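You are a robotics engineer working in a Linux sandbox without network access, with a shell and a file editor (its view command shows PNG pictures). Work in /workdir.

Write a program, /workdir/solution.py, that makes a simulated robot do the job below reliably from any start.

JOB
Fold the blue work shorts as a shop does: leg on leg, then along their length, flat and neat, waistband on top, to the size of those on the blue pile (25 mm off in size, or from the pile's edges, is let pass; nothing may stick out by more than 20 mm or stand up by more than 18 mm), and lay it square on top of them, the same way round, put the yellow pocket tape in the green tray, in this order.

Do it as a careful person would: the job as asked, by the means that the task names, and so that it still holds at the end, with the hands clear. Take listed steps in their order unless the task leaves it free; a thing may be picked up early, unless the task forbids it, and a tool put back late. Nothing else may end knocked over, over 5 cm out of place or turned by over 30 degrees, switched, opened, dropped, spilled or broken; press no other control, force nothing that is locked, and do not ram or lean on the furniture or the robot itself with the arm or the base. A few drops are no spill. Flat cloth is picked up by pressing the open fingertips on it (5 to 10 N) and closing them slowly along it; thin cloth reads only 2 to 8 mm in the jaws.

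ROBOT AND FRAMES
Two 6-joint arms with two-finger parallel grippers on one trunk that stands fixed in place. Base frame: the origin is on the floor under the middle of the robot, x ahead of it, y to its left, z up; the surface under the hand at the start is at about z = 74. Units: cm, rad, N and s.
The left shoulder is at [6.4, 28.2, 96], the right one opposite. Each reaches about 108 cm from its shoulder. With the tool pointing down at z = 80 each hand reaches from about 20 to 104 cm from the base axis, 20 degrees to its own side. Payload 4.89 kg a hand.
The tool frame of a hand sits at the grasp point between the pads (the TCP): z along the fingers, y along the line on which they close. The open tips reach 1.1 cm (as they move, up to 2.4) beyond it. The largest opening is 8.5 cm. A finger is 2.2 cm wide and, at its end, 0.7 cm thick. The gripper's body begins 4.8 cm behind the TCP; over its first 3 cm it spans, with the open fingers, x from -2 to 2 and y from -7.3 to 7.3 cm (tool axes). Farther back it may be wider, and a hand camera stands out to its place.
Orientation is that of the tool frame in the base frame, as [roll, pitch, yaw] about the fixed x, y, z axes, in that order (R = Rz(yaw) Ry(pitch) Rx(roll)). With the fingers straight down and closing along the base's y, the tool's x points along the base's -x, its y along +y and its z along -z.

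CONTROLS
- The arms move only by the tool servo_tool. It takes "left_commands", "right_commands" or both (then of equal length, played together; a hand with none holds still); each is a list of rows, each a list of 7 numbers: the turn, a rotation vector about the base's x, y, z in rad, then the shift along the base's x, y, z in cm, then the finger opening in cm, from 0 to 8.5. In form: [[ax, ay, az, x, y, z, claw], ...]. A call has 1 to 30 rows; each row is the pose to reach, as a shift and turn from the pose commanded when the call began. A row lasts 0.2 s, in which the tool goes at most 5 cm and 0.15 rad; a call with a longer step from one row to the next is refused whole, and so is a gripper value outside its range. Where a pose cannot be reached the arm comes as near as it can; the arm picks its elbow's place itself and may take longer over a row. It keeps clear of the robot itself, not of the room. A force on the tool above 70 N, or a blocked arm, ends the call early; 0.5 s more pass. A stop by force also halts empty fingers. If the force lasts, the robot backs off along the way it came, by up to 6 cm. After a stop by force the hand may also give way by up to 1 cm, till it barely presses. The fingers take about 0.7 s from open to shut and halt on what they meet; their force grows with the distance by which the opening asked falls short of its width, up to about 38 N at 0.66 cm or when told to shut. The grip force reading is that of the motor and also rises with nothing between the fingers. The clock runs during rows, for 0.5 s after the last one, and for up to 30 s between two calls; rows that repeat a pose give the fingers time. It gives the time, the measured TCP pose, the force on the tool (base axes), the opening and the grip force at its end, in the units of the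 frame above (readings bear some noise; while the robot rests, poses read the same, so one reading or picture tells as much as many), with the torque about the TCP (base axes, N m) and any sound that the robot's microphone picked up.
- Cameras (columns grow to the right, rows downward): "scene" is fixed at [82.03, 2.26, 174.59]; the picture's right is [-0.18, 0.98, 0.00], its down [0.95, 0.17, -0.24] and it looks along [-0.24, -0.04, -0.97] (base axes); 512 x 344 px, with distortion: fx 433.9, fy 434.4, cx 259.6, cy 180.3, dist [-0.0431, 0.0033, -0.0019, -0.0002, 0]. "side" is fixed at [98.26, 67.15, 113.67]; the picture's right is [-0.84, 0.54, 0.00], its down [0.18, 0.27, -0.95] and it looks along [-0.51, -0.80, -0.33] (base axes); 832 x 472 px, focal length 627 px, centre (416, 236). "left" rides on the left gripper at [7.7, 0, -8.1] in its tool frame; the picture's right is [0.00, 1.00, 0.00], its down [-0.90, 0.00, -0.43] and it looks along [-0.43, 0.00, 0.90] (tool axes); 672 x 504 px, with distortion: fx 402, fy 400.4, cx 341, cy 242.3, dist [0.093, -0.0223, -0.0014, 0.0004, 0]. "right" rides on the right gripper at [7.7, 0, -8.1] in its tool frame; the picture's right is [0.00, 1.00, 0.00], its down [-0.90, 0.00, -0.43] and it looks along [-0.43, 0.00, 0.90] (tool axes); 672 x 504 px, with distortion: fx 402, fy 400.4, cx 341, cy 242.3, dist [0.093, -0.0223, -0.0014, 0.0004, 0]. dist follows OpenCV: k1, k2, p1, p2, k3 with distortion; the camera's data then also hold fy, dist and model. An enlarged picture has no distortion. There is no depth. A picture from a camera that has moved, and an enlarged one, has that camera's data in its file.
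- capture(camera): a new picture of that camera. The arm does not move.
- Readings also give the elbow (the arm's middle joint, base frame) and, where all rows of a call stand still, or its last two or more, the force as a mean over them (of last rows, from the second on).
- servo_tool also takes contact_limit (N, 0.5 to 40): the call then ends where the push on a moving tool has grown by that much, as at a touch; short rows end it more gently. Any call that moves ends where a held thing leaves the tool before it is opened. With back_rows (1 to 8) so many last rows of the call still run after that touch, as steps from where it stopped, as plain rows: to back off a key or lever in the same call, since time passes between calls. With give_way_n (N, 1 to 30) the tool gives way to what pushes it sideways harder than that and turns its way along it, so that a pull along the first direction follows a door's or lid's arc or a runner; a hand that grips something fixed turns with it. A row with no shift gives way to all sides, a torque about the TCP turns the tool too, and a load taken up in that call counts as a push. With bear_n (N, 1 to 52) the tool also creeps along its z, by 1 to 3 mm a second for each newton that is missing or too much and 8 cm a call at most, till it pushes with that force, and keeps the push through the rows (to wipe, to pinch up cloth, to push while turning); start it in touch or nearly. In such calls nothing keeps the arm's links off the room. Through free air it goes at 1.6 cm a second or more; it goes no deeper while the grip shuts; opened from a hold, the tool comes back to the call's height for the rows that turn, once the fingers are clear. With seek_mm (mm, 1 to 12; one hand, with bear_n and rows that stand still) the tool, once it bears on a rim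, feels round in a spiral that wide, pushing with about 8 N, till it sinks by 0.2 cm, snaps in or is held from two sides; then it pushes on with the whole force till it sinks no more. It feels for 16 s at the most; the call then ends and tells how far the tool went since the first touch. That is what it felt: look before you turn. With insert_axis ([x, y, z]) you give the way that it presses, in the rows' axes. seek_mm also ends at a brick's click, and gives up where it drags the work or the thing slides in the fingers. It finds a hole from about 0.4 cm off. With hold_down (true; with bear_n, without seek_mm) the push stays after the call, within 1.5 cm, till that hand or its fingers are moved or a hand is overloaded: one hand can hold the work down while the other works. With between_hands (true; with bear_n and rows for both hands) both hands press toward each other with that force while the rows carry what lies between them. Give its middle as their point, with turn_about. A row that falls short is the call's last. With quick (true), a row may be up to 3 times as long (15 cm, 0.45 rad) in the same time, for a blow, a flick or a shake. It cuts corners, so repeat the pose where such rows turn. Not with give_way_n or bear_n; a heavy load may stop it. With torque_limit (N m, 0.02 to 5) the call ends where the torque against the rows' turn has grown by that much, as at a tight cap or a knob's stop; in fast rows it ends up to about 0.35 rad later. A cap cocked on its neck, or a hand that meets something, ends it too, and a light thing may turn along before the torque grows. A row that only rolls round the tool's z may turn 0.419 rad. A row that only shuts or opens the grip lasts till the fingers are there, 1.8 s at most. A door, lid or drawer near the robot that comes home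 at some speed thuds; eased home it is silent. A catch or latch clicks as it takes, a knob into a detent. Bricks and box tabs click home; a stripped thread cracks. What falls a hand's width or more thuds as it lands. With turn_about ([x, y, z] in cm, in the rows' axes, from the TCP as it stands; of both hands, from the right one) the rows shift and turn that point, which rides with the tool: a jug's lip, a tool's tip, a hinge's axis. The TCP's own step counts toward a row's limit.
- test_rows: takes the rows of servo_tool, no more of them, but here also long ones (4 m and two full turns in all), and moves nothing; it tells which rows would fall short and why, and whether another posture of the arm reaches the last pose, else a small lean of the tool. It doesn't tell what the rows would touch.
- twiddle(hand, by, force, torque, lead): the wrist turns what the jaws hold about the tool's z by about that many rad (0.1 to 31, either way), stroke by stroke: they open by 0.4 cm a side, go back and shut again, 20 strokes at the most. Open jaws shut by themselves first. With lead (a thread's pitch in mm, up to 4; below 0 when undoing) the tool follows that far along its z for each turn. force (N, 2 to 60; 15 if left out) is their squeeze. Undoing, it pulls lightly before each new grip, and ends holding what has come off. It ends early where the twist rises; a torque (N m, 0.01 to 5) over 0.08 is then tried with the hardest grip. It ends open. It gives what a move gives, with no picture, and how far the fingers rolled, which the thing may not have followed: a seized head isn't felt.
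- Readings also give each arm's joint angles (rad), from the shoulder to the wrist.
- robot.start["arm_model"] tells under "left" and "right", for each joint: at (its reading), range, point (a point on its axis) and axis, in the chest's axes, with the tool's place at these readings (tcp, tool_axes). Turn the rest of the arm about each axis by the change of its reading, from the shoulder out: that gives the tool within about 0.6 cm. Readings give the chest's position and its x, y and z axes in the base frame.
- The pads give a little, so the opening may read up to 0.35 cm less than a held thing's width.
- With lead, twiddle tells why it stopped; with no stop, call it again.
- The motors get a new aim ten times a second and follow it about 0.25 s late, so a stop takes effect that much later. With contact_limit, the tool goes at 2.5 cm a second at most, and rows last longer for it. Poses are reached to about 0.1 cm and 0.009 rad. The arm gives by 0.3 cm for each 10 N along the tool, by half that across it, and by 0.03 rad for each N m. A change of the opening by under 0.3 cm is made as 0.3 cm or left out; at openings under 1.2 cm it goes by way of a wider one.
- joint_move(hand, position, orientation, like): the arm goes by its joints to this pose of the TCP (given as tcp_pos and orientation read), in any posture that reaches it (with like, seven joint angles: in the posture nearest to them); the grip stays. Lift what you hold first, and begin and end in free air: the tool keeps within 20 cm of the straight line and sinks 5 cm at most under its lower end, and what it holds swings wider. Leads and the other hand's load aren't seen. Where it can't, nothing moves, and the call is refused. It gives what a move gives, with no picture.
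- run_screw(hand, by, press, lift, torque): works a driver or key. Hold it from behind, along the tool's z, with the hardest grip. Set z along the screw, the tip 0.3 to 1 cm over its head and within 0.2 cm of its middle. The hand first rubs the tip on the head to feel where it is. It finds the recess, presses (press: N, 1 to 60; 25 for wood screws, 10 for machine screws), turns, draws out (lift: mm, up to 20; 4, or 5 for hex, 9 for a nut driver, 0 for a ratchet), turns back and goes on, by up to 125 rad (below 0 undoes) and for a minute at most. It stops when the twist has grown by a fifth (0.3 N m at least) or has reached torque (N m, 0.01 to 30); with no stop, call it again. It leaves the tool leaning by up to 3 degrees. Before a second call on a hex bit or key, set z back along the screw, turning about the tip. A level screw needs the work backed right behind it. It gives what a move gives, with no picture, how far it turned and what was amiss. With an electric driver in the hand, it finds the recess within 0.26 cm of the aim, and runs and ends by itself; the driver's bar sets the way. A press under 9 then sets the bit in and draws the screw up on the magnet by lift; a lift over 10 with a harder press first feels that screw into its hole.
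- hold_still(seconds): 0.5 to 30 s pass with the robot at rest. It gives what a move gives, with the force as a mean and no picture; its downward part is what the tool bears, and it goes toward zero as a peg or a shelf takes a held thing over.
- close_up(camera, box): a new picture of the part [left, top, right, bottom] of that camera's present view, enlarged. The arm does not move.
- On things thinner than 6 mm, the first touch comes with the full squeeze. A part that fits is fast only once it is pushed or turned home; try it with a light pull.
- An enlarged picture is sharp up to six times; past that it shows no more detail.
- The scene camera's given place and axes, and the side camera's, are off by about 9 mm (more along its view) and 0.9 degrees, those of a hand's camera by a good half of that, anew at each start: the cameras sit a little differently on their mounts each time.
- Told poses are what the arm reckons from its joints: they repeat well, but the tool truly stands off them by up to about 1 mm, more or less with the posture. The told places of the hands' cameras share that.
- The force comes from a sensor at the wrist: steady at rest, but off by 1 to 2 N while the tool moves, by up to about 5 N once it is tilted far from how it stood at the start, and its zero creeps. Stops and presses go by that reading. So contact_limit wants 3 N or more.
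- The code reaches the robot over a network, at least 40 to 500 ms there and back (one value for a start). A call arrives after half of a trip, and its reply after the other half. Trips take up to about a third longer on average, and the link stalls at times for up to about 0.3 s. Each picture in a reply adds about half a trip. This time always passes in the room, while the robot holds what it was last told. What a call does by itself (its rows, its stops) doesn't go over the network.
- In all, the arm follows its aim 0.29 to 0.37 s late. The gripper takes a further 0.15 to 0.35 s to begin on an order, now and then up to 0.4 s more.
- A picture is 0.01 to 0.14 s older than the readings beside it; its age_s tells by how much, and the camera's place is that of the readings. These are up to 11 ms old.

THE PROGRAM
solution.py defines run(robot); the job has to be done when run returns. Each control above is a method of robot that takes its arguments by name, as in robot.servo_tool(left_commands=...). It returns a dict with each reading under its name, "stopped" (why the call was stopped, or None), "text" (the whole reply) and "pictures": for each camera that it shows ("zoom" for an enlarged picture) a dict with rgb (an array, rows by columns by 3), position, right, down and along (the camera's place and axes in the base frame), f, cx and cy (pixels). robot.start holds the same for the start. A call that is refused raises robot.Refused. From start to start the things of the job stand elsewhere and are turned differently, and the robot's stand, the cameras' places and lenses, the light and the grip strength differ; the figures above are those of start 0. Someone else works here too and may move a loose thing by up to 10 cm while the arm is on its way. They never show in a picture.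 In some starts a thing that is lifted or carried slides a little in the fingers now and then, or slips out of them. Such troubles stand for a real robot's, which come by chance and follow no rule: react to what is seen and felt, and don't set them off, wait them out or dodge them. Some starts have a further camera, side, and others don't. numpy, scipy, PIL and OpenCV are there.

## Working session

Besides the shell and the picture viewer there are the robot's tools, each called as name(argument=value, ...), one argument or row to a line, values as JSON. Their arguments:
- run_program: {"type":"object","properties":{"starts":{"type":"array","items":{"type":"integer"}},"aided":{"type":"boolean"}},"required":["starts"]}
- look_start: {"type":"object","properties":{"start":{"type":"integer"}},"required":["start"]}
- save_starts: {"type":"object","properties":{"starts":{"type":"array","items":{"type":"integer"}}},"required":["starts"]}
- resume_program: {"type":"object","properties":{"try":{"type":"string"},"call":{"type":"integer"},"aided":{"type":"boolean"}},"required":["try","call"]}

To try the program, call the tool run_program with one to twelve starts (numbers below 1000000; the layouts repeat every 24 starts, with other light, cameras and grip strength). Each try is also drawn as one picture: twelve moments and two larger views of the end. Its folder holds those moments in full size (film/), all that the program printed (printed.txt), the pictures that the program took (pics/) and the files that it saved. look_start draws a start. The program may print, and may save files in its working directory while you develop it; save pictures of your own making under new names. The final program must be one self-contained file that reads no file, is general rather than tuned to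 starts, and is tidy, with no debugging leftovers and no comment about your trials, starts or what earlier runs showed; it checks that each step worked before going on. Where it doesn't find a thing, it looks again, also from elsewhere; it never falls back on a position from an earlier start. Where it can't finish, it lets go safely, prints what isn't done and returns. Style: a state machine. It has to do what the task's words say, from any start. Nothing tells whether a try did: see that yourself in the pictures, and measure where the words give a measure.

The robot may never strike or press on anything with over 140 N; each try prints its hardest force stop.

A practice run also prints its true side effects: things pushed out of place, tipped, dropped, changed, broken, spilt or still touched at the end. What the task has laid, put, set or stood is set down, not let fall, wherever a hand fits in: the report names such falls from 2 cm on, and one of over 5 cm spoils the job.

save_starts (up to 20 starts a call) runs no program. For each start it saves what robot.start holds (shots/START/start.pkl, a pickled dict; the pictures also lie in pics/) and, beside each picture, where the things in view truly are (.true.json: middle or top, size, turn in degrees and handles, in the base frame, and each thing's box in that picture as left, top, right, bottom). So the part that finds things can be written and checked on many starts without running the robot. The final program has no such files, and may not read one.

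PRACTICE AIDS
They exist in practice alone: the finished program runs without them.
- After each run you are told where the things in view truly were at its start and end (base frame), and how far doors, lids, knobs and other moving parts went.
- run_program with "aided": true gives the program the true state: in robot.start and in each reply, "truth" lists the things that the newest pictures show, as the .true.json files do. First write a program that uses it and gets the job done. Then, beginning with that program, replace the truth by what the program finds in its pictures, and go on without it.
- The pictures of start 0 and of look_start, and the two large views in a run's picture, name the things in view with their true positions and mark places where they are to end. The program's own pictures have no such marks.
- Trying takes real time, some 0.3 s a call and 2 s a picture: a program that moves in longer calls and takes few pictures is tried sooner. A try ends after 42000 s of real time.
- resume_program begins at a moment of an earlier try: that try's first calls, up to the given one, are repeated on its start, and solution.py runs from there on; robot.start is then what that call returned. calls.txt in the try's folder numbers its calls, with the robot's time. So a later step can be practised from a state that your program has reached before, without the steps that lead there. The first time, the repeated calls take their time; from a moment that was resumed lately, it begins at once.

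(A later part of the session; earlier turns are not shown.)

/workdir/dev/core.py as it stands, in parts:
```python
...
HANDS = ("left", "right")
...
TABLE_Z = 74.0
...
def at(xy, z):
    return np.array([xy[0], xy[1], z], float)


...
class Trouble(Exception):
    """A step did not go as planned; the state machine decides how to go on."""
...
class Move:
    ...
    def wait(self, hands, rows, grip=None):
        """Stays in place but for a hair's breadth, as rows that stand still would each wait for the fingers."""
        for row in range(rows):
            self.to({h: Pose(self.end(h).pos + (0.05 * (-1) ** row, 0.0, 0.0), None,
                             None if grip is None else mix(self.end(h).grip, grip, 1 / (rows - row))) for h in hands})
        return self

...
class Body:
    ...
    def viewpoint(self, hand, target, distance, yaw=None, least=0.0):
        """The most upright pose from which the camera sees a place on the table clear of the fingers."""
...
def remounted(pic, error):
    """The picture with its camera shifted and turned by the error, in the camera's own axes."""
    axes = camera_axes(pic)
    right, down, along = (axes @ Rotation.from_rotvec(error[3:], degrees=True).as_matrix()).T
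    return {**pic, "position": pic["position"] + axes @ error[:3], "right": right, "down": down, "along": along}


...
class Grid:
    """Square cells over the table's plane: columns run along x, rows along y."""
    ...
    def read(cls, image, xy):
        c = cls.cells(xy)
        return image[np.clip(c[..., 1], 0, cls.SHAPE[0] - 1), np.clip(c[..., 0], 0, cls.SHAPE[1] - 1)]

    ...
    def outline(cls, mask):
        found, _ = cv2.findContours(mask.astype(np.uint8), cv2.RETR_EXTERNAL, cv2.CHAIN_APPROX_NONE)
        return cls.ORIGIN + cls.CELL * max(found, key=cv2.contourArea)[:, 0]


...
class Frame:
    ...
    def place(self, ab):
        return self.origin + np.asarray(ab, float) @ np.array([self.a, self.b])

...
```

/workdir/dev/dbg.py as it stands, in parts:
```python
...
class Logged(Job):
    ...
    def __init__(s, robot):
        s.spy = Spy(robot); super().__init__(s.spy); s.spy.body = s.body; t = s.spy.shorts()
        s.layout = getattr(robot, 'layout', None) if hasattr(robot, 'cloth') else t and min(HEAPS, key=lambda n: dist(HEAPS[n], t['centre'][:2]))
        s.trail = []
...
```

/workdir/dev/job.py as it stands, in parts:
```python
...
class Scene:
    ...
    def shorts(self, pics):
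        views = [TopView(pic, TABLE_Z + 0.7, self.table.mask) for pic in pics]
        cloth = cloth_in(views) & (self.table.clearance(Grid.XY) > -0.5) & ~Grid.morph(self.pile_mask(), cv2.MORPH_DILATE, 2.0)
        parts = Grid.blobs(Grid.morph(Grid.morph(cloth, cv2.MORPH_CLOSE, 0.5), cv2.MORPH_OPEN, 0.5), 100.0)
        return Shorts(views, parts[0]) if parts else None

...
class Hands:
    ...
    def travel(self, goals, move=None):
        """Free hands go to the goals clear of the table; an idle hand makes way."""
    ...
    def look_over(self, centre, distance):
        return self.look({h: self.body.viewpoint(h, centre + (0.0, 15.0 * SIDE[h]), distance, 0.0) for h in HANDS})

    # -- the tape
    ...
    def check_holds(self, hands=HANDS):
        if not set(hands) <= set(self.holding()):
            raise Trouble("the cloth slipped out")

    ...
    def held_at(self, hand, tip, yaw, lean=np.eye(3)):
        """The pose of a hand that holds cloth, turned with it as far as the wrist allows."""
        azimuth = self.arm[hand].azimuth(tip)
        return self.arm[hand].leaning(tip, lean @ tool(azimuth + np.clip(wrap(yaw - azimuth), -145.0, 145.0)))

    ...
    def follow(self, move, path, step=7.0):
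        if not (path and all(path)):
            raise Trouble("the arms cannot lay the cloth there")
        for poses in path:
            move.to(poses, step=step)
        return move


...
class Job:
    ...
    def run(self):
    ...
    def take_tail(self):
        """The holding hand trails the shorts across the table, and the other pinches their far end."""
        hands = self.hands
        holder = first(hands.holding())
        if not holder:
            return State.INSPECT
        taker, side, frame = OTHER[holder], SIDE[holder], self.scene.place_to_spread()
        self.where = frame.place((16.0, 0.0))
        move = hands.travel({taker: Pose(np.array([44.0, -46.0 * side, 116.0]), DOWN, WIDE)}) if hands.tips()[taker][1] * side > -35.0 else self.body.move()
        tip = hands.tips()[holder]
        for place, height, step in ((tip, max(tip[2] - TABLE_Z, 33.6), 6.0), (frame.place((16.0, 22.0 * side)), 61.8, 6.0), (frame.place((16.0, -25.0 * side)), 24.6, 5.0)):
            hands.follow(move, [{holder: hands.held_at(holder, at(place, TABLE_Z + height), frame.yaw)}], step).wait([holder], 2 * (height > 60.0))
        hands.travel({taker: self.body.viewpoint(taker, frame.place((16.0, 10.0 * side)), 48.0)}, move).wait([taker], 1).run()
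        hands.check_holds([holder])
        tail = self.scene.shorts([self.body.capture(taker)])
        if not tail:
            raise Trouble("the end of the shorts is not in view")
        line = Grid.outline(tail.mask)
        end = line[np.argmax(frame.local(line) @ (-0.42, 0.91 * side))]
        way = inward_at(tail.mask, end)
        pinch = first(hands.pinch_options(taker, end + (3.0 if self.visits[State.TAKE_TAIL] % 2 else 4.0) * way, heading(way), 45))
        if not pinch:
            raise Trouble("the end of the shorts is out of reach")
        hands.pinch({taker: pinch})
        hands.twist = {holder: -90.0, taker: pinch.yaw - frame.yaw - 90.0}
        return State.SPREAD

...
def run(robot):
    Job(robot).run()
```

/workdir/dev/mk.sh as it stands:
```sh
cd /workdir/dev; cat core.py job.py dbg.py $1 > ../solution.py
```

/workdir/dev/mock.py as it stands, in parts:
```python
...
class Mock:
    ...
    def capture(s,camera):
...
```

View /tmp/mock/19/film.png

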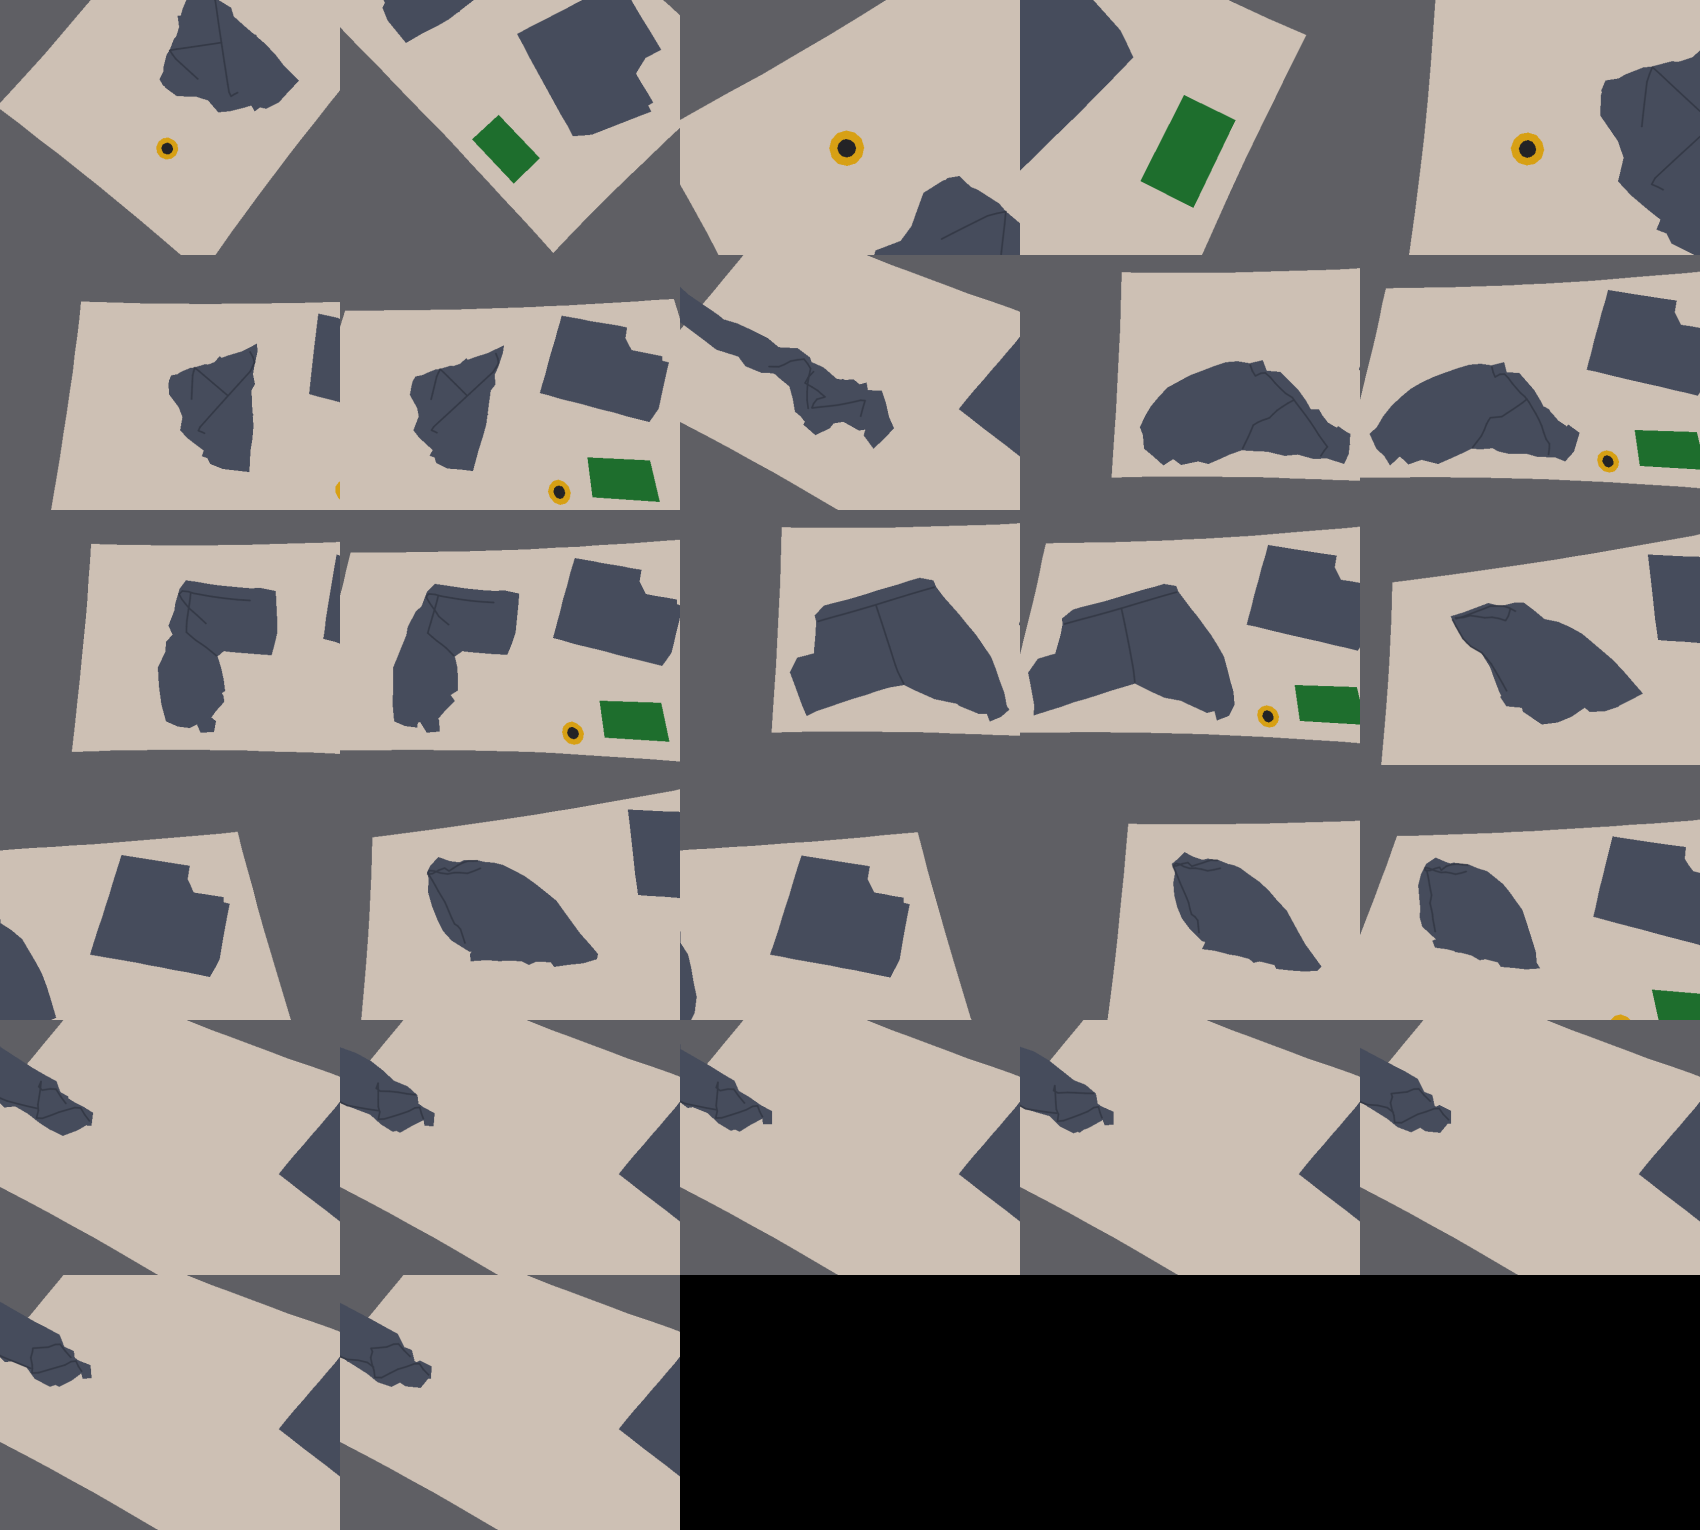

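```bash
cd /workdir/dev; python3 - <<'E'
s=open('job.py').read()
old=s[s.index('        hands.travel({taker: self.body.viewpoint(taker, frame.place((16.0, 10.0 * side)), 48.0)}, move)'):s.index('        line = Grid.outline(tail.mask)')]
new='''        for along, height in ((10.0, 24.6), (-8.0, 12.0)):
            hands.follow(move, [{holder: hands.held_at(holder, at(frame.place((16.0, -25.0 * side)), TABLE_Z + height), frame.yaw)}])
            hands.travel({taker: self.body.viewpoint(taker, frame.place((16.0, along * side)), 48.0)}, move).wait([taker], 1).run()
            hands.check_holds([holder])
            tail, move = self.scene.shorts([self.body.capture(taker)]), self.body.move()
            if tail:
                break
        else:
            raise Trouble("the end of the shorts is not in view")
'''
s=s.replace(old,new); open('job.py','w').write(s)
s=open('off.py').read()
s=s.replace("for h in HANDS})\n    return p","for h in HANDS})\n    return remounted(p,p['mounting']) if 'mounting' in p else p")
open('off.py','w').write(s)
E
sh mk.sh e10.py; (for n in 1 19; do python3 mock.py $n > /tmp/m$n.txt 2>&1 & done; wait); for n in 1 19; do cut -c1-400 /tmp/m$n.txt; done
```

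```text
layout 1 direct True unpinch True droop 36.0
time cap
Not done: fold the shorts and lay them on the pile
Not done: put the tape in the tray
SURVEY CALIBRATE PARK_TAPE INSPECT LIFT_HEAP TAKE_TAIL SPREAD INSPECT REGRIP SPREAD INSPECT REGRIP SPREAD INSPECT REGRIP SPREAD INSPECT REGRIP SPREAD INSPECT LIFT_HEAP TAKE_TAIL SPREAD INSPECT REGRIP SPREAD INSPECT LEG_ON_LEG CHECK_LEGS t 278
start 1 t 278 warnings 0 []
layout 19 direct True unpinch True droop 28.0
time cap
Not done: fold the shorts and lay them on the pile
Not done: put the tape in the tray
SURVEY CALIBRATE PARK_TAPE INSPECT LIFT_HEAP TAKE_TAIL SPREAD INSPECT LEG_ON_LEG CHECK_LEGS INSPECT LIFT_HEAP TAKE_TAIL SPREAD INSPECT LIFT_HEAP TAKE_TAIL SPREAD INSPECT REGRIP SPREAD INSPECT REGRIP SPREAD INSPECT OPEN_OUT INSPECT LEG_ON_LEG CHECK_LEGS t 293
start 19 t 293 warnings 0 []
```

run_program(
  starts=[25,34,36,43,47,29],
  aided=true,
)

```text
start 25: the program crashed; ended at 0 s after 0 calls; force stops 0; side effects: none; picture: runs/010_start25/film.png
truly, at the start (base frame, cm): blue work shorts middle [76.9, -0.4, 76.6], its own corners (two of the hem, then the upper outer ends) [[79.4, 7.3, 74.1], [80.6, -10.3, 74.1], [76.3, 0.7, 76.1], [79.3, 1.7, 76.8]], the middle of its top edge [80.8, 6.9, 76.4], 21% lying open; yellow pocket tape middle [72.4, 29.3, 75.4], turned -17.0 degrees; green tray top [60.5, -41.0, 74.4], turned -90.0 degrees; green tray middle [60.5, -41.0, 75.2], turned -90.0 degrees; folded blue work shorts middle [87.7, -41.4, 76.4], turned -101.0 degrees
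truly, at the end (base frame, cm): blue work shorts middle [76.9, -0.4, 76.6], its own corners (two of the hem, then the upper outer ends) [[79.4, 7.3, 74.1], [80.6, -10.3, 74.1], [76.3, 0.7, 76.1], [79.3, 1.7, 76.8]], the middle of its top edge [80.8, 6.9, 76.4], 21% lying open; yellow pocket tape middle [72.4, 29.3, 75.4], turned -17.0 degrees; green tray top [60.5, -41.0, 74.4], turned -90.0 degrees; green tray middle [60.5, -41.0, 75.2], turned -90.0 degrees; folded blue work shorts middle [87.7, -41.4, 76.4], turned -101.0 degrees
Traceback (most recent call last):
  File "solution.py", line 1540, in run
    def run(robot): Dev(robot).run()
                    ~~~^^^^^^^
  File "solution.py", line 1501, in __init__
    s.DIRECT, s.unpinch, s.DROOP = {1: (True, True, 36.0), 10: (True, False, 36.0), 12: (False, True, 36.0), 19: (True, True, 28.0), 23: (False, False, 36.0), 5: (True, False, 44.0)}.get(s.layout, (True, s.layout % 2, 36.0))
                                                                                                                                                                                                            ~~~~~~~~~^~~
TypeError: unsupported operand type(s) for %: 'function' and 'int'

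start 34: the program crashed; ended at 0 s after 0 calls; force stops 0; side effects: none; picture: runs/010_start34/film.png
truly, at the start (base frame, cm): blue work shorts middle [81.2, -0.5, 76.6], its own corners (two of the hem, then the upper outer ends) [[83.9, 7.1, 74.1], [84.9, -10.5, 74.1], [80.7, 0.6, 76.1], [83.7, 1.6, 76.8]], the middle of its top edge [85.2, 6.7, 76.4], 21% lying open; yellow pocket tape middle [58.6, 14.7, 75.4], turned 87.0 degrees; green tray top [60.5, -41.0, 74.4], turned -90.0 degrees; green tray middle [60.5, -41.0, 75.2], turned -90.0 degrees
truly, at the end (base frame, cm): blue work shorts middle [81.2, -0.5, 76.6], its own corners (two of the hem, then the upper outer ends) [[83.9, 7.1, 74.1], [84.9, -10.5, 74.1], [80.7, 0.6, 76.1], [83.7, 1.6, 76.8]], the middle of its top edge [85.2, 6.7, 76.4], 21% lying open; yellow pocket tape middle [58.6, 14.7, 75.4], turned 87.0 degrees; green tray top [60.5, -41.0, 74.4], turned -90.0 degrees; green tray middle [60.5, -41.0, 75.2], turned -90.0 degrees
Traceback (most recent call last):
  File "solution.py", line 1540, in run
    def run(robot): Dev(robot).run()
                    ~~~^^^^^^^
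  File "solution.py", line 1501, in __init__
    s.DIRECT, s.unpinch, s.DROOP = {1: (True, True, 36.0), 10: (True, False, 36.0), 12: (False, True, 36.0), 19: (True, True, 28.0), 23: (False, False, 36.0), 5: (True, False, 44.0)}.get(s.layout, (True, s.layout % 2, 36.0))
                                                                                                                                                                                                            ~~~~~~~~~^~~
TypeError: unsupported operand type(s) for %: 'function' and 'int'

start 36: the program crashed; ended at 0 s after 0 calls; force stops 0; side effects: none; picture: runs/010_start36/film.png
truly, at the start (base frame, cm): blue work shorts middle [78.3, 5.8, 76.6], its own corners (two of the hem, then the upper outer ends) [[80.3, 13.6, 74.1], [82.9, -3.8, 74.1], [77.7, 6.8, 76.1], [80.6, 8.1, 76.8]], the middle of its top edge [81.6, 13.3, 76.4], 21% lying open; yellow pocket tape middle [63.5, 36.3, 75.4], turned 55.0 degrees; green tray top [55.5, -36.0, 74.4], turned -90.0 degrees; green tray middle [55.5, -36.0, 75.2], turned -90.0 degrees; folded blue work shorts middle [82.1, -37.1, 76.4], turned -108.0 degrees; folded blue work shorts middle [82.3, -35.8, 74.8], turned -110.0 degrees
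truly, at the end (base frame, cm): blue work shorts middle [78.3, 5.8, 76.6], its own corners (two of the hem, then the upper outer ends) [[80.3, 13.6, 74.1], [82.9, -3.8, 74.1], [77.7, 6.8, 76.1], [80.6, 8.1, 76.8]], the middle of its top edge [81.6, 13.3, 76.4], 21% lying open; yellow pocket tape middle [63.5, 36.3, 75.4], turned 55.0 degrees; green tray top [55.5, -36.0, 74.4], turned -90.0 degrees; green tray middle [55.5, -36.0, 75.2], turned -90.0 degrees; folded blue work shorts middle [82.1, -37.1, 76.4], turned -108.0 degrees; folded blue work shorts middle [82.3, -35.8, 74.8], turned -110.0 degrees
Traceback (most recent call last):
  File "solution.py", line 1540, in run
    def run(robot): Dev(robot).run()
                    ~~~^^^^^^^
  File "solution.py", line 1501, in __init__
    s.DIRECT, s.unpinch, s.DROOP = {1: (True, True, 36.0), 10: (True, False, 36.0), 12: (False, True, 36.0), 19: (True, True, 28.0), 23: (False, False, 36.0), 5: (True, False, 44.0)}.get(s.layout, (True, s.layout % 2, 36.0))
                                                                                                                                                                                                            ~~~~~~~~~^~~
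TypeError: unsupported operand type(s) for %: 'function' and 'int'

start 43: the program crashed; ended at 0 s after 0 calls; force stops 0; side effects: none; picture: runs/010_start43/film.png
truly, at the start (base frame, cm): blue work shorts middle [75.6, 7.8, 76.6], its own corners (two of the hem, then the upper outer ends) [[78.6, 15.3, 74.1], [78.8, -2.3, 74.1], [75.2, 8.9, 76.1], [78.2, 9.8, 76.8]], the middle of its top edge [79.9, 14.8, 76.4], 21% lying open; yellow pocket tape middle [70.5, 32.5, 75.4], turned -96.0 degrees; green tray top [55.5, -36.0, 74.4], turned -90.0 degrees; green tray middle [55.5, -36.0, 75.2], turned -90.0 degrees; folded blue work shorts middle [85.0, -36.7, 76.4], turned -106.0 degrees; folded blue work shorts middle [85.1, -35.5, 74.8], turned -109.0 degrees
truly, at the end (base frame, cm): blue work shorts middle [75.6, 7.8, 76.6], its own corners (two of the hem, then the upper outer ends) [[78.6, 15.3, 74.1], [78.8, -2.3, 74.1], [75.2, 8.9, 76.1], [78.2, 9.8, 76.8]], the middle of its top edge [79.9, 14.8, 76.4], 21% lying open; yellow pocket tape middle [70.5, 32.5, 75.4], turned -96.0 degrees; green tray top [55.5, -36.0, 74.4], turned -90.0 degrees; green tray middle [55.5, -36.0, 75.2], turned -90.0 degrees; folded blue work shorts middle [85.0, -36.7, 76.4], turned -106.0 degrees; folded blue work shorts middle [85.1, -35.5, 74.8], turned -109.0 degrees
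Traceback (most recent call last):
  File "solution.py", line 1540, in run
    def run(robot): Dev(robot).run()
                    ~~~^^^^^^^
  File "solution.py", line 1501, in __init__
    s.DIRECT, s.unpinch, s.DROOP = {1: (True, True, 36.0), 10: (True, False, 36.0), 12: (False, True, 36.0), 19: (True, True, 28.0), 23: (False, False, 36.0), 5: (True, False, 44.0)}.get(s.layout, (True, s.layout % 2, 36.0))
                                                                                                                                                                                                            ~~~~~~~~~^~~
TypeError: unsupported operand type(s) for %: 'function' and 'int'

start 47: the program crashed; ended at 0 s after 0 calls; force stops 0; side effects: none; picture: runs/010_start47/film.png
truly, at the start (base frame, cm): blue work shorts middle [89.9, -2.9, 76.6], its own corners (two of the hem, then the upper outer ends) [[94.7, 3.6, 74.1], [90.5, -13.5, 74.1], [89.8, -1.7, 76.1], [92.9, -1.6, 76.8]], the middle of its top edge [95.9, 2.8, 76.4], 21% lying open; yellow pocket tape middle [77.1, 24.3, 75.4], turned 86.0 degrees; green tray top [65.5, -41.0, 74.4], turned -90.0 degrees; green tray middle [65.5, -41.0, 75.2], turned -90.0 degrees; folded blue work shorts middle [90.9, -41.0, 76.4], turned -66.0 degrees; folded blue work shorts middle [89.3, -39.8, 74.8], turned -69.0 degrees
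truly, at the end (base frame, cm): blue work shorts middle [89.9, -2.9, 76.6], its own corners (two of the hem, then the upper outer ends) [[94.7, 3.6, 74.1], [90.5, -13.5, 74.1], [89.8, -1.7, 76.1], [92.9, -1.6, 76.8]], the middle of its top edge [95.9, 2.8, 76.4], 21% lying open; yellow pocket tape middle [77.1, 24.3, 75.4], turned 86.0 degrees; green tray top [65.5, -41.0, 74.4], turned -90.0 degrees; green tray middle [65.5, -41.0, 75.2], turned -90.0 degrees; folded blue work shorts middle [90.9, -41.0, 76.4], turned -66.0 degrees; folded blue work shorts middle [89.3, -39.8, 74.8], turned -69.0 degrees
Traceback (most recent call last):
  File "solution.py", line 1540, in run
    def run(robot): Dev(robot).run()
                    ~~~^^^^^^^
  File "solution.py", line 1501, in __init__
    s.DIRECT, s.unpinch, s.DROOP = {1: (True, True, 36.0), 10: (True, False, 36.0), 12: (False, True, 36.0), 19: (True, True, 28.0), 23: (False, False, 36.0), 5: (True, False, 44.0)}.get(s.layout, (True, s.layout % 2, 36.0))
                                                                                                                                                                                                            ~~~~~~~~~^~~
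TypeError: unsupported operand type(s) for %: 'function' and 'int'

start 29: the program crashed; ended at 0 s after 0 calls; force stops 0; side effects: none; picture: runs/010_start29/film.png
truly, at the start (base frame, cm): blue work shorts middle [88.6, 5.3, 76.6], its own corners (two of the hem, then the upper outer ends) [[91.0, 13.0, 74.1], [92.5, -4.6, 74.1], [88.0, 6.3, 76.1], [91.0, 7.4, 76.8]], the middle of its top edge [92.3, 12.6, 76.4], 21% lying open; yellow pocket tape middle [63.4, 28.0, 75.4], turned 45.0 degrees; green tray top [65.5, -36.0, 74.4], turned -90.0 degrees; green tray middle [65.5, -36.0, 75.2], turned -90.0 degrees
truly, at the end (base frame, cm): blue work shorts middle [88.6, 5.3, 76.6], its own corners (two of the hem, then the upper outer ends) [[91.0, 13.0, 74.1], [92.5, -4.6, 74.1], [88.0, 6.3, 76.1], [91.0, 7.4, 76.8]], the middle of its top edge [92.3, 12.6, 76.4], 21% lying open; yellow pocket tape middle [63.4, 28.0, 75.4], turned 45.0 degrees; green tray top [65.5, -36.0, 74.4], turned -90.0 degrees; green tray middle [65.5, -36.0, 75.2], turned -90.0 degrees
Traceback (most recent call last):
  File "solution.py", line 1540, in run
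    def run(robot): Dev(robot).run()
                    ~~~^^^^^^^
  File "solution.py", line 1501, in __init__
    s.DIRECT, s.unpinch, s.DROOP = {1: (True, True, 36.0), 10: (True, False, 36.0), 12: (False, True, 36.0), 19: (True, True, 28.0), 23: (False, False, 36.0), 5: (True, False, 44.0)}.get(s.layout, (True, s.layout % 2, 36.0))
                                                                                                                                                                                                            ~~~~~~~~~^~~
TypeError: unsupported operand type(s) for %: 'function' and 'int'
```

```bash
cd /workdir/dev; sed -i "s/getattr(robot, 'layout', None) if hasattr(robot, 'cloth') else/robot.layout if type(robot).__name__ == 'Mock' else/" dbg.py; grep -n "s.layout =" dbg.py; sh mk.sh e10.py
```

```text
47:        s.layout = robot.layout if type(robot).__name__ == 'Mock' else t and min(HEAPS, key=lambda n: dist(HEAPS[n], t['centre'][:2]))
```

run_program(
  starts=[25,34,36,43,47,29],
  aided=true,
)

```text
start 25: the program ran to its end; ended at 248 s after 104 calls; force stops 0; side effects: none; picture: runs/011_start25/film.png
truly, at the start (base frame, cm): blue work shorts middle [76.9, -0.4, 76.6], its own corners (two of the hem, then the upper outer ends) [[79.4, 7.3, 74.1], [80.6, -10.3, 74.1], [76.3, 0.7, 76.1], [79.3, 1.7, 76.8]], the middle of its top edge [80.8, 6.9, 76.4], 21% lying open; yellow pocket tape middle [72.4, 29.3, 75.4], turned -17.0 degrees; green tray top [60.5, -41.0, 74.4], turned -90.0 degrees; green tray middle [60.5, -41.0, 75.2], turned -90.0 degrees; folded blue work shorts middle [87.7, -41.4, 76.4], turned -101.0 degrees
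truly, at the end (base frame, cm): blue work shorts middle [71.7, 7.5, 75.1], its own corners (two of the hem, then the upper outer ends) [[91.3, 15.2, 74.1], [80.2, -12.7, 74.2], [47.2, -3.6, 75.0], [59.3, 19.5, 75.5]], the middle of its top edge [51.4, 13.1, 76.8], 55% lying open; yellow pocket tape middle [56.7, -26.3, 75.4], turned -14.0 degrees; green tray top [60.5, -41.0, 74.4], turned -90.0 degrees; green tray middle [60.5, -41.0, 75.2], turned -90.0 degrees
layout 1 direct True unpinch True droop 36.0
REGRIP: a pinch missed the cloth
REGRIP: a pinch missed the cloth
REGRIP: a pinch missed the cloth
REGRIP: a pinch missed the cloth
REGRIP: an arm fell short
TAKE_TAIL: stopped in row 18 (left hand): the held thing left the tool; the commanded pose is now the measured one
REGRIP: a pinch missed the cloth
Not done: fold the shorts and lay them on the pile
Not done: put the tape in the tray
SURVEY CALIBRATE PARK_TAPE INSPECT LIFT_HEAP TAKE_TAIL SPREAD INSPECT REGRIP INSPECT REGRIP INSPECT REGRIP INSPECT REGRIP INSPECT REGRIP TAKE_TAIL INSPECT REGRIP SPREAD INSPECT REGRIP t 247

start 34: the program ran to its end; ended at 228 s after 115 calls; force stops 0; side effects: none; picture: runs/011_start34/film.png
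truly, at the start (base frame, cm): blue work shorts middle [81.2, -0.5, 76.6], its own corners (two of the hem, then the upper outer ends) [[83.9, 7.1, 74.1], [84.9, -10.5, 74.1], [80.7, 0.6, 76.1], [83.7, 1.6, 76.8]], the middle of its top edge [85.2, 6.7, 76.4], 21% lying open; yellow pocket tape middle [58.6, 14.7, 75.4], turned 87.0 degrees; green tray top [60.5, -41.0, 74.4], turned -90.0 degrees; green tray middle [60.5, -41.0, 75.2], turned -90.0 degrees
truly, at the end (base frame, cm): blue work shorts middle [80.8, -37.1, 79.3], its own corners (two of the hem, then the upper outer ends) [[84.5, -52.7, 78.0], [81.4, -51.6, 78.1], [85.5, -43.5, 77.3], [83.8, -38.8, 77.3]], the middle of its top edge [90.6, -28.4, 77.5], 22% lying open; yellow pocket tape middle [60.6, -41.2, 75.8], turned 73.0 degrees; green tray top [60.5, -41.0, 74.4], turned -90.0 degrees; green tray middle [60.5, -41.0, 75.2], turned -90.0 degrees; folded blue work shorts middle [84.1, -39.6, 76.4], turned -98.0 degrees; folded blue work shorts middle [83.5, -38.8, 74.8], turned -100.0 degrees
layout 10 direct True unpinch False droop 36.0
end C [18.5, 3.7, 77.7] W [15.6, 19.1, 77.3] [13.2, 14.8, 77.3] H [15.8, 28.5, 78.0] [12.6, 27.8, 78.1] top 83.7 box [[-0.2, 26.8], [15.2, 29.2], [19.0, 1.1], [1.0, 0.1]]
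patted C [18.5, 3.6, 77.5] W [15.5, 19.2, 77.3] [13.2, 14.8, 77.3] H [15.8, 28.5, 78.0] [12.6, 27.8, 78.1] top 83.2 box [[0.6, 27.5], [15.3, 29.1], [18.8, 0.8], [1.2, 0.1]]
SURVEY CALIBRATE PARK_TAPE INSPECT LIFT_HEAP TAKE_TAIL SPREAD INSPECT REGRIP SPREAD INSPECT LEG_ON_LEG CHECK_LEGS FOLD STACK CHECK_STACK STOW_TAPE CHECK_TAPE t 228

start 36: the program ran to its end; ended at 280 s after 107 calls; force stops 0; side effects: none; picture: runs/011_start36/film.png
truly, at the start (base frame, cm): blue work shorts middle [78.3, 5.8, 76.6], its own corners (two of the hem, then the upper outer ends) [[80.3, 13.6, 74.1], [82.9, -3.8, 74.1], [77.7, 6.8, 76.1], [80.6, 8.1, 76.8]], the middle of its top edge [81.6, 13.3, 76.4], 21% lying open; yellow pocket tape middle [63.5, 36.3, 75.4], turned 55.0 degrees; green tray top [55.5, -36.0, 74.4], turned -90.0 degrees; green tray middle [55.5, -36.0, 75.2], turned -90.0 degrees; folded blue work shorts middle [82.1, -37.1, 76.4], turned -108.0 degrees; folded blue work shorts middle [82.3, -35.8, 74.8], turned -110.0 degrees
truly, at the end (base frame, cm): blue work shorts middle [75.6, 9.6, 74.5], its own corners (two of the hem, then the upper outer ends) [[51.6, 27.5, 76.2], [52.0, -19.2, 74.8], [97.7, -7.9, 74.7], [96.7, 28.3, 74.7]], the middle of its top edge [98.5, 11.6, 74.6], 83% lying open; yellow pocket tape middle [52.9, -21.4, 75.4], turned 55.0 degrees; green tray top [55.5, -36.0, 74.4], turned -90.0 degrees; green tray middle [55.5, -36.0, 75.2], turned -90.0 degrees
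layout 12 direct False unpinch True droop 36.0
CHECK_LEGS: an arm fell short
INSPECT: an arm fell short
Not done: fold the shorts and lay them on the pile
Not done: put the tape in the tray
SURVEY CALIBRATE PARK_TAPE INSPECT LIFT_HEAP TAKE_TAIL SPREAD INSPECT REGRIP SPREAD INSPECT OPEN_OUT INSPECT LEG_ON_LEG CHECK_LEGS INSPECT INSPECT REGRIP SPREAD INSPECT REGRIP SPREAD INSPECT OPEN_OUT t 280

start 43: the program ran to its end; ended at 224 s after 108 calls; force stops 0; side effects: none; picture: runs/011_start43/film.png
truly, at the start (base frame, cm): blue work shorts middle [75.6, 7.8, 76.6], its own corners (two of the hem, then the upper outer ends) [[78.6, 15.3, 74.1], [78.8, -2.3, 74.1], [75.2, 8.9, 76.1], [78.2, 9.8, 76.8]], the middle of its top edge [79.9, 14.8, 76.4], 21% lying open; yellow pocket tape middle [70.5, 32.5, 75.4], turned -96.0 degrees; green tray top [55.5, -36.0, 74.4], turned -90.0 degrees; green tray middle [55.5, -36.0, 75.2], turned -90.0 degrees; folded blue work shorts middle [85.0, -36.7, 76.4], turned -106.0 degrees; folded blue work shorts middle [85.1, -35.5, 74.8], turned -109.0 degrees
truly, at the end (base frame, cm): blue work shorts middle [80.0, -33.7, 79.3], its own corners (two of the hem, then the upper outer ends) [[81.4, -47.9, 77.8], [80.1, -49.5, 77.4], [86.2, -42.3, 77.7], [84.8, -35.5, 77.4]], the middle of its top edge [88.9, -23.9, 78.2], 18% lying open; yellow pocket tape middle [55.6, -36.4, 75.8], turned -98.0 degrees; green tray top [55.5, -36.0, 74.4], turned -90.0 degrees; green tray middle [55.5, -36.0, 75.2], turned -90.0 degrees; folded blue work shorts middle [85.0, -36.7, 76.4], turned -106.0 degrees; folded blue work shorts middle [85.1, -35.5, 74.8], turned -109.0 degrees
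layout 19 direct True unpinch True droop 28.0
end C [14.1, 2.0, 78.2] W [16.6, 20.4, 77.7] [13.3, 14.3, 77.4] H [13.5, 27.1, 77.8] [12.7, 29.0, 77.4] top 82.9 box [[0.3, 27.9], [14.8, 27.2], [13.4, 0.6], [1.5, 0.5]]
patted C [14.1, 2.0, 78.2] W [16.6, 20.4, 77.7] [13.3, 14.3, 77.4] H [13.5, 27.1, 77.8] [12.7, 29.0, 77.4] top 82.8 box [[0.2, 28.0], [14.8, 27.2], [13.3, 0.5], [1.3, 0.6]]
SURVEY CALIBRATE PARK_TAPE INSPECT LIFT_HEAP TAKE_TAIL SPREAD INSPECT LEG_ON_LEG CHECK_LEGS FOLD STACK CHECK_STACK STOW_TAPE CHECK_TAPE t 224

start 47: the program ran to its end; ended at 284 s after 100 calls; force stops 0; side effects: none; picture: runs/011_start47/film.png
truly, at the start (base frame, cm): blue work shorts middle [89.9, -2.9, 76.6], its own corners (two of the hem, then the upper outer ends) [[94.7, 3.6, 74.1], [90.5, -13.5, 74.1], [89.8, -1.7, 76.1], [92.9, -1.6, 76.8]], the middle of its top edge [95.9, 2.8, 76.4], 21% lying open; yellow pocket tape middle [77.1, 24.3, 75.4], turned 86.0 degrees; green tray top [65.5, -41.0, 74.4], turned -90.0 degrees; green tray middle [65.5, -41.0, 75.2], turned -90.0 degrees; folded blue work shorts middle [90.9, -41.0, 76.4], turned -66.0 degrees; folded blue work shorts middle [89.3, -39.8, 74.8], turned -69.0 degrees
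truly, at the end (base frame, cm): blue work shorts middle [81.7, 17.9, 75.3], its own corners (two of the hem, then the upper outer ends) [[73.9, 6.4, 74.1], [68.0, -0.2, 74.1], [101.6, 23.6, 75.8], [100.1, 30.7, 74.6]], the middle of its top edge [94.9, 35.3, 77.7], 42% lying open; yellow pocket tape middle [63.4, -25.6, 75.4], turned 86.0 degrees; green tray top [65.5, -41.0, 74.4], turned -90.0 degrees
layout 23 direct False unpinch False droop 36.0
SPREAD: stopped in row 8 (right hand): the held thing left the tool; the commanded pose is now the measured one
time cap
Not done: fold the shorts and lay them on the pile
Not done: put the tape in the tray
SURVEY CALIBRATE PARK_TAPE INSPECT LIFT_HEAP TAKE_TAIL SPREAD INSPECT LIFT_HEAP TAKE_TAIL SPREAD INSPECT REGRIP SPREAD INSPECT OPEN_OUT INSPECT LEG_ON_LEG CHECK_LEGS LEG_ON_LEG CHECK_LEGS INSPECT REGRIP SPREAD t 284

start 29: the program ran to its end; ended at 319 s after 151 calls; force stops 0; side effects: none; picture: runs/011_start29/film.png
truly, at the start (base frame, cm): blue work shorts middle [88.6, 5.3, 76.6], its own corners (two of the hem, then the upper outer ends) [[91.0, 13.0, 74.1], [92.5, -4.6, 74.1], [88.0, 6.3, 76.1], [91.0, 7.4, 76.8]], the middle of its top edge [92.3, 12.6, 76.4], 21% lying open; yellow pocket tape middle [63.4, 28.0, 75.4], turned 45.0 degrees; green tray top [65.5, -36.0, 74.4], turned -90.0 degrees; green tray middle [65.5, -36.0, 75.2], turned -90.0 degrees
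truly, at the end (base frame, cm): blue work shorts middle [86.8, -30.8, 79.1], its own corners (two of the hem, then the upper outer ends) [[94.1, -45.8, 78.4], [90.5, -42.9, 77.8], [96.8, -35.4, 78.3], [95.9, -34.7, 77.6]], the middle of its top edge [96.7, -17.4, 77.4], 25% lying open; yellow pocket tape middle [65.5, -35.9, 75.8], turned 45.0 degrees; green tray top [65.5, -36.0, 74.4], turned -90.0 degrees; green tray middle [65.5, -36.0, 75.2], turned -90.0 degrees; folded blue work shorts middle [90.5, -31.7, 76.4], turned -84.0 degrees; folded blue work shorts middle [89.8, -31.6, 74.8], turned -86.0 degrees
layout 5 direct True unpinch False droop 44.0
REGRIP: a pinch missed the cloth
REGRIP: a pinch missed the cloth
REGRIP: a pinch missed the cloth
end C [21.2, 2.3, 78.0] W [19.3, 20.2, 78.5] [18.8, 19.2, 77.8] H [15.9, 30.0, 78.4] [12.6, 26.8, 77.8] top 84.1 box [[0.2, 1.4], [1.3, 29.5], [16.8, 30.5], [21.2, 2.3]]
patted C [21.3, 2.0, 77.4] W [19.6, 20.0, 78.3] [18.8, 19.2, 77.6] H [15.9, 30.0, 78.4] [12.6, 26.8, 77.8] top 83.3 box [[0.0, 1.4], [1.3, 29.5], [16.9, 30.5], [21.3, 2.0]]
SURVEY CALIBRATE PARK_TAPE INSPECT LIFT_HEAP TAKE_TAIL SPREAD INSPECT REGRIP INSPECT REGRIP INSPECT REGRIP INSPECT REGRIP SPREAD INSPECT LEG_ON_LEG CHECK_LEGS FOLD LEG_ON_LEG CHECK_LEGS FOLD STACK CHECK_STACK STOW_TAPE CHECK_TAPE t 319
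```

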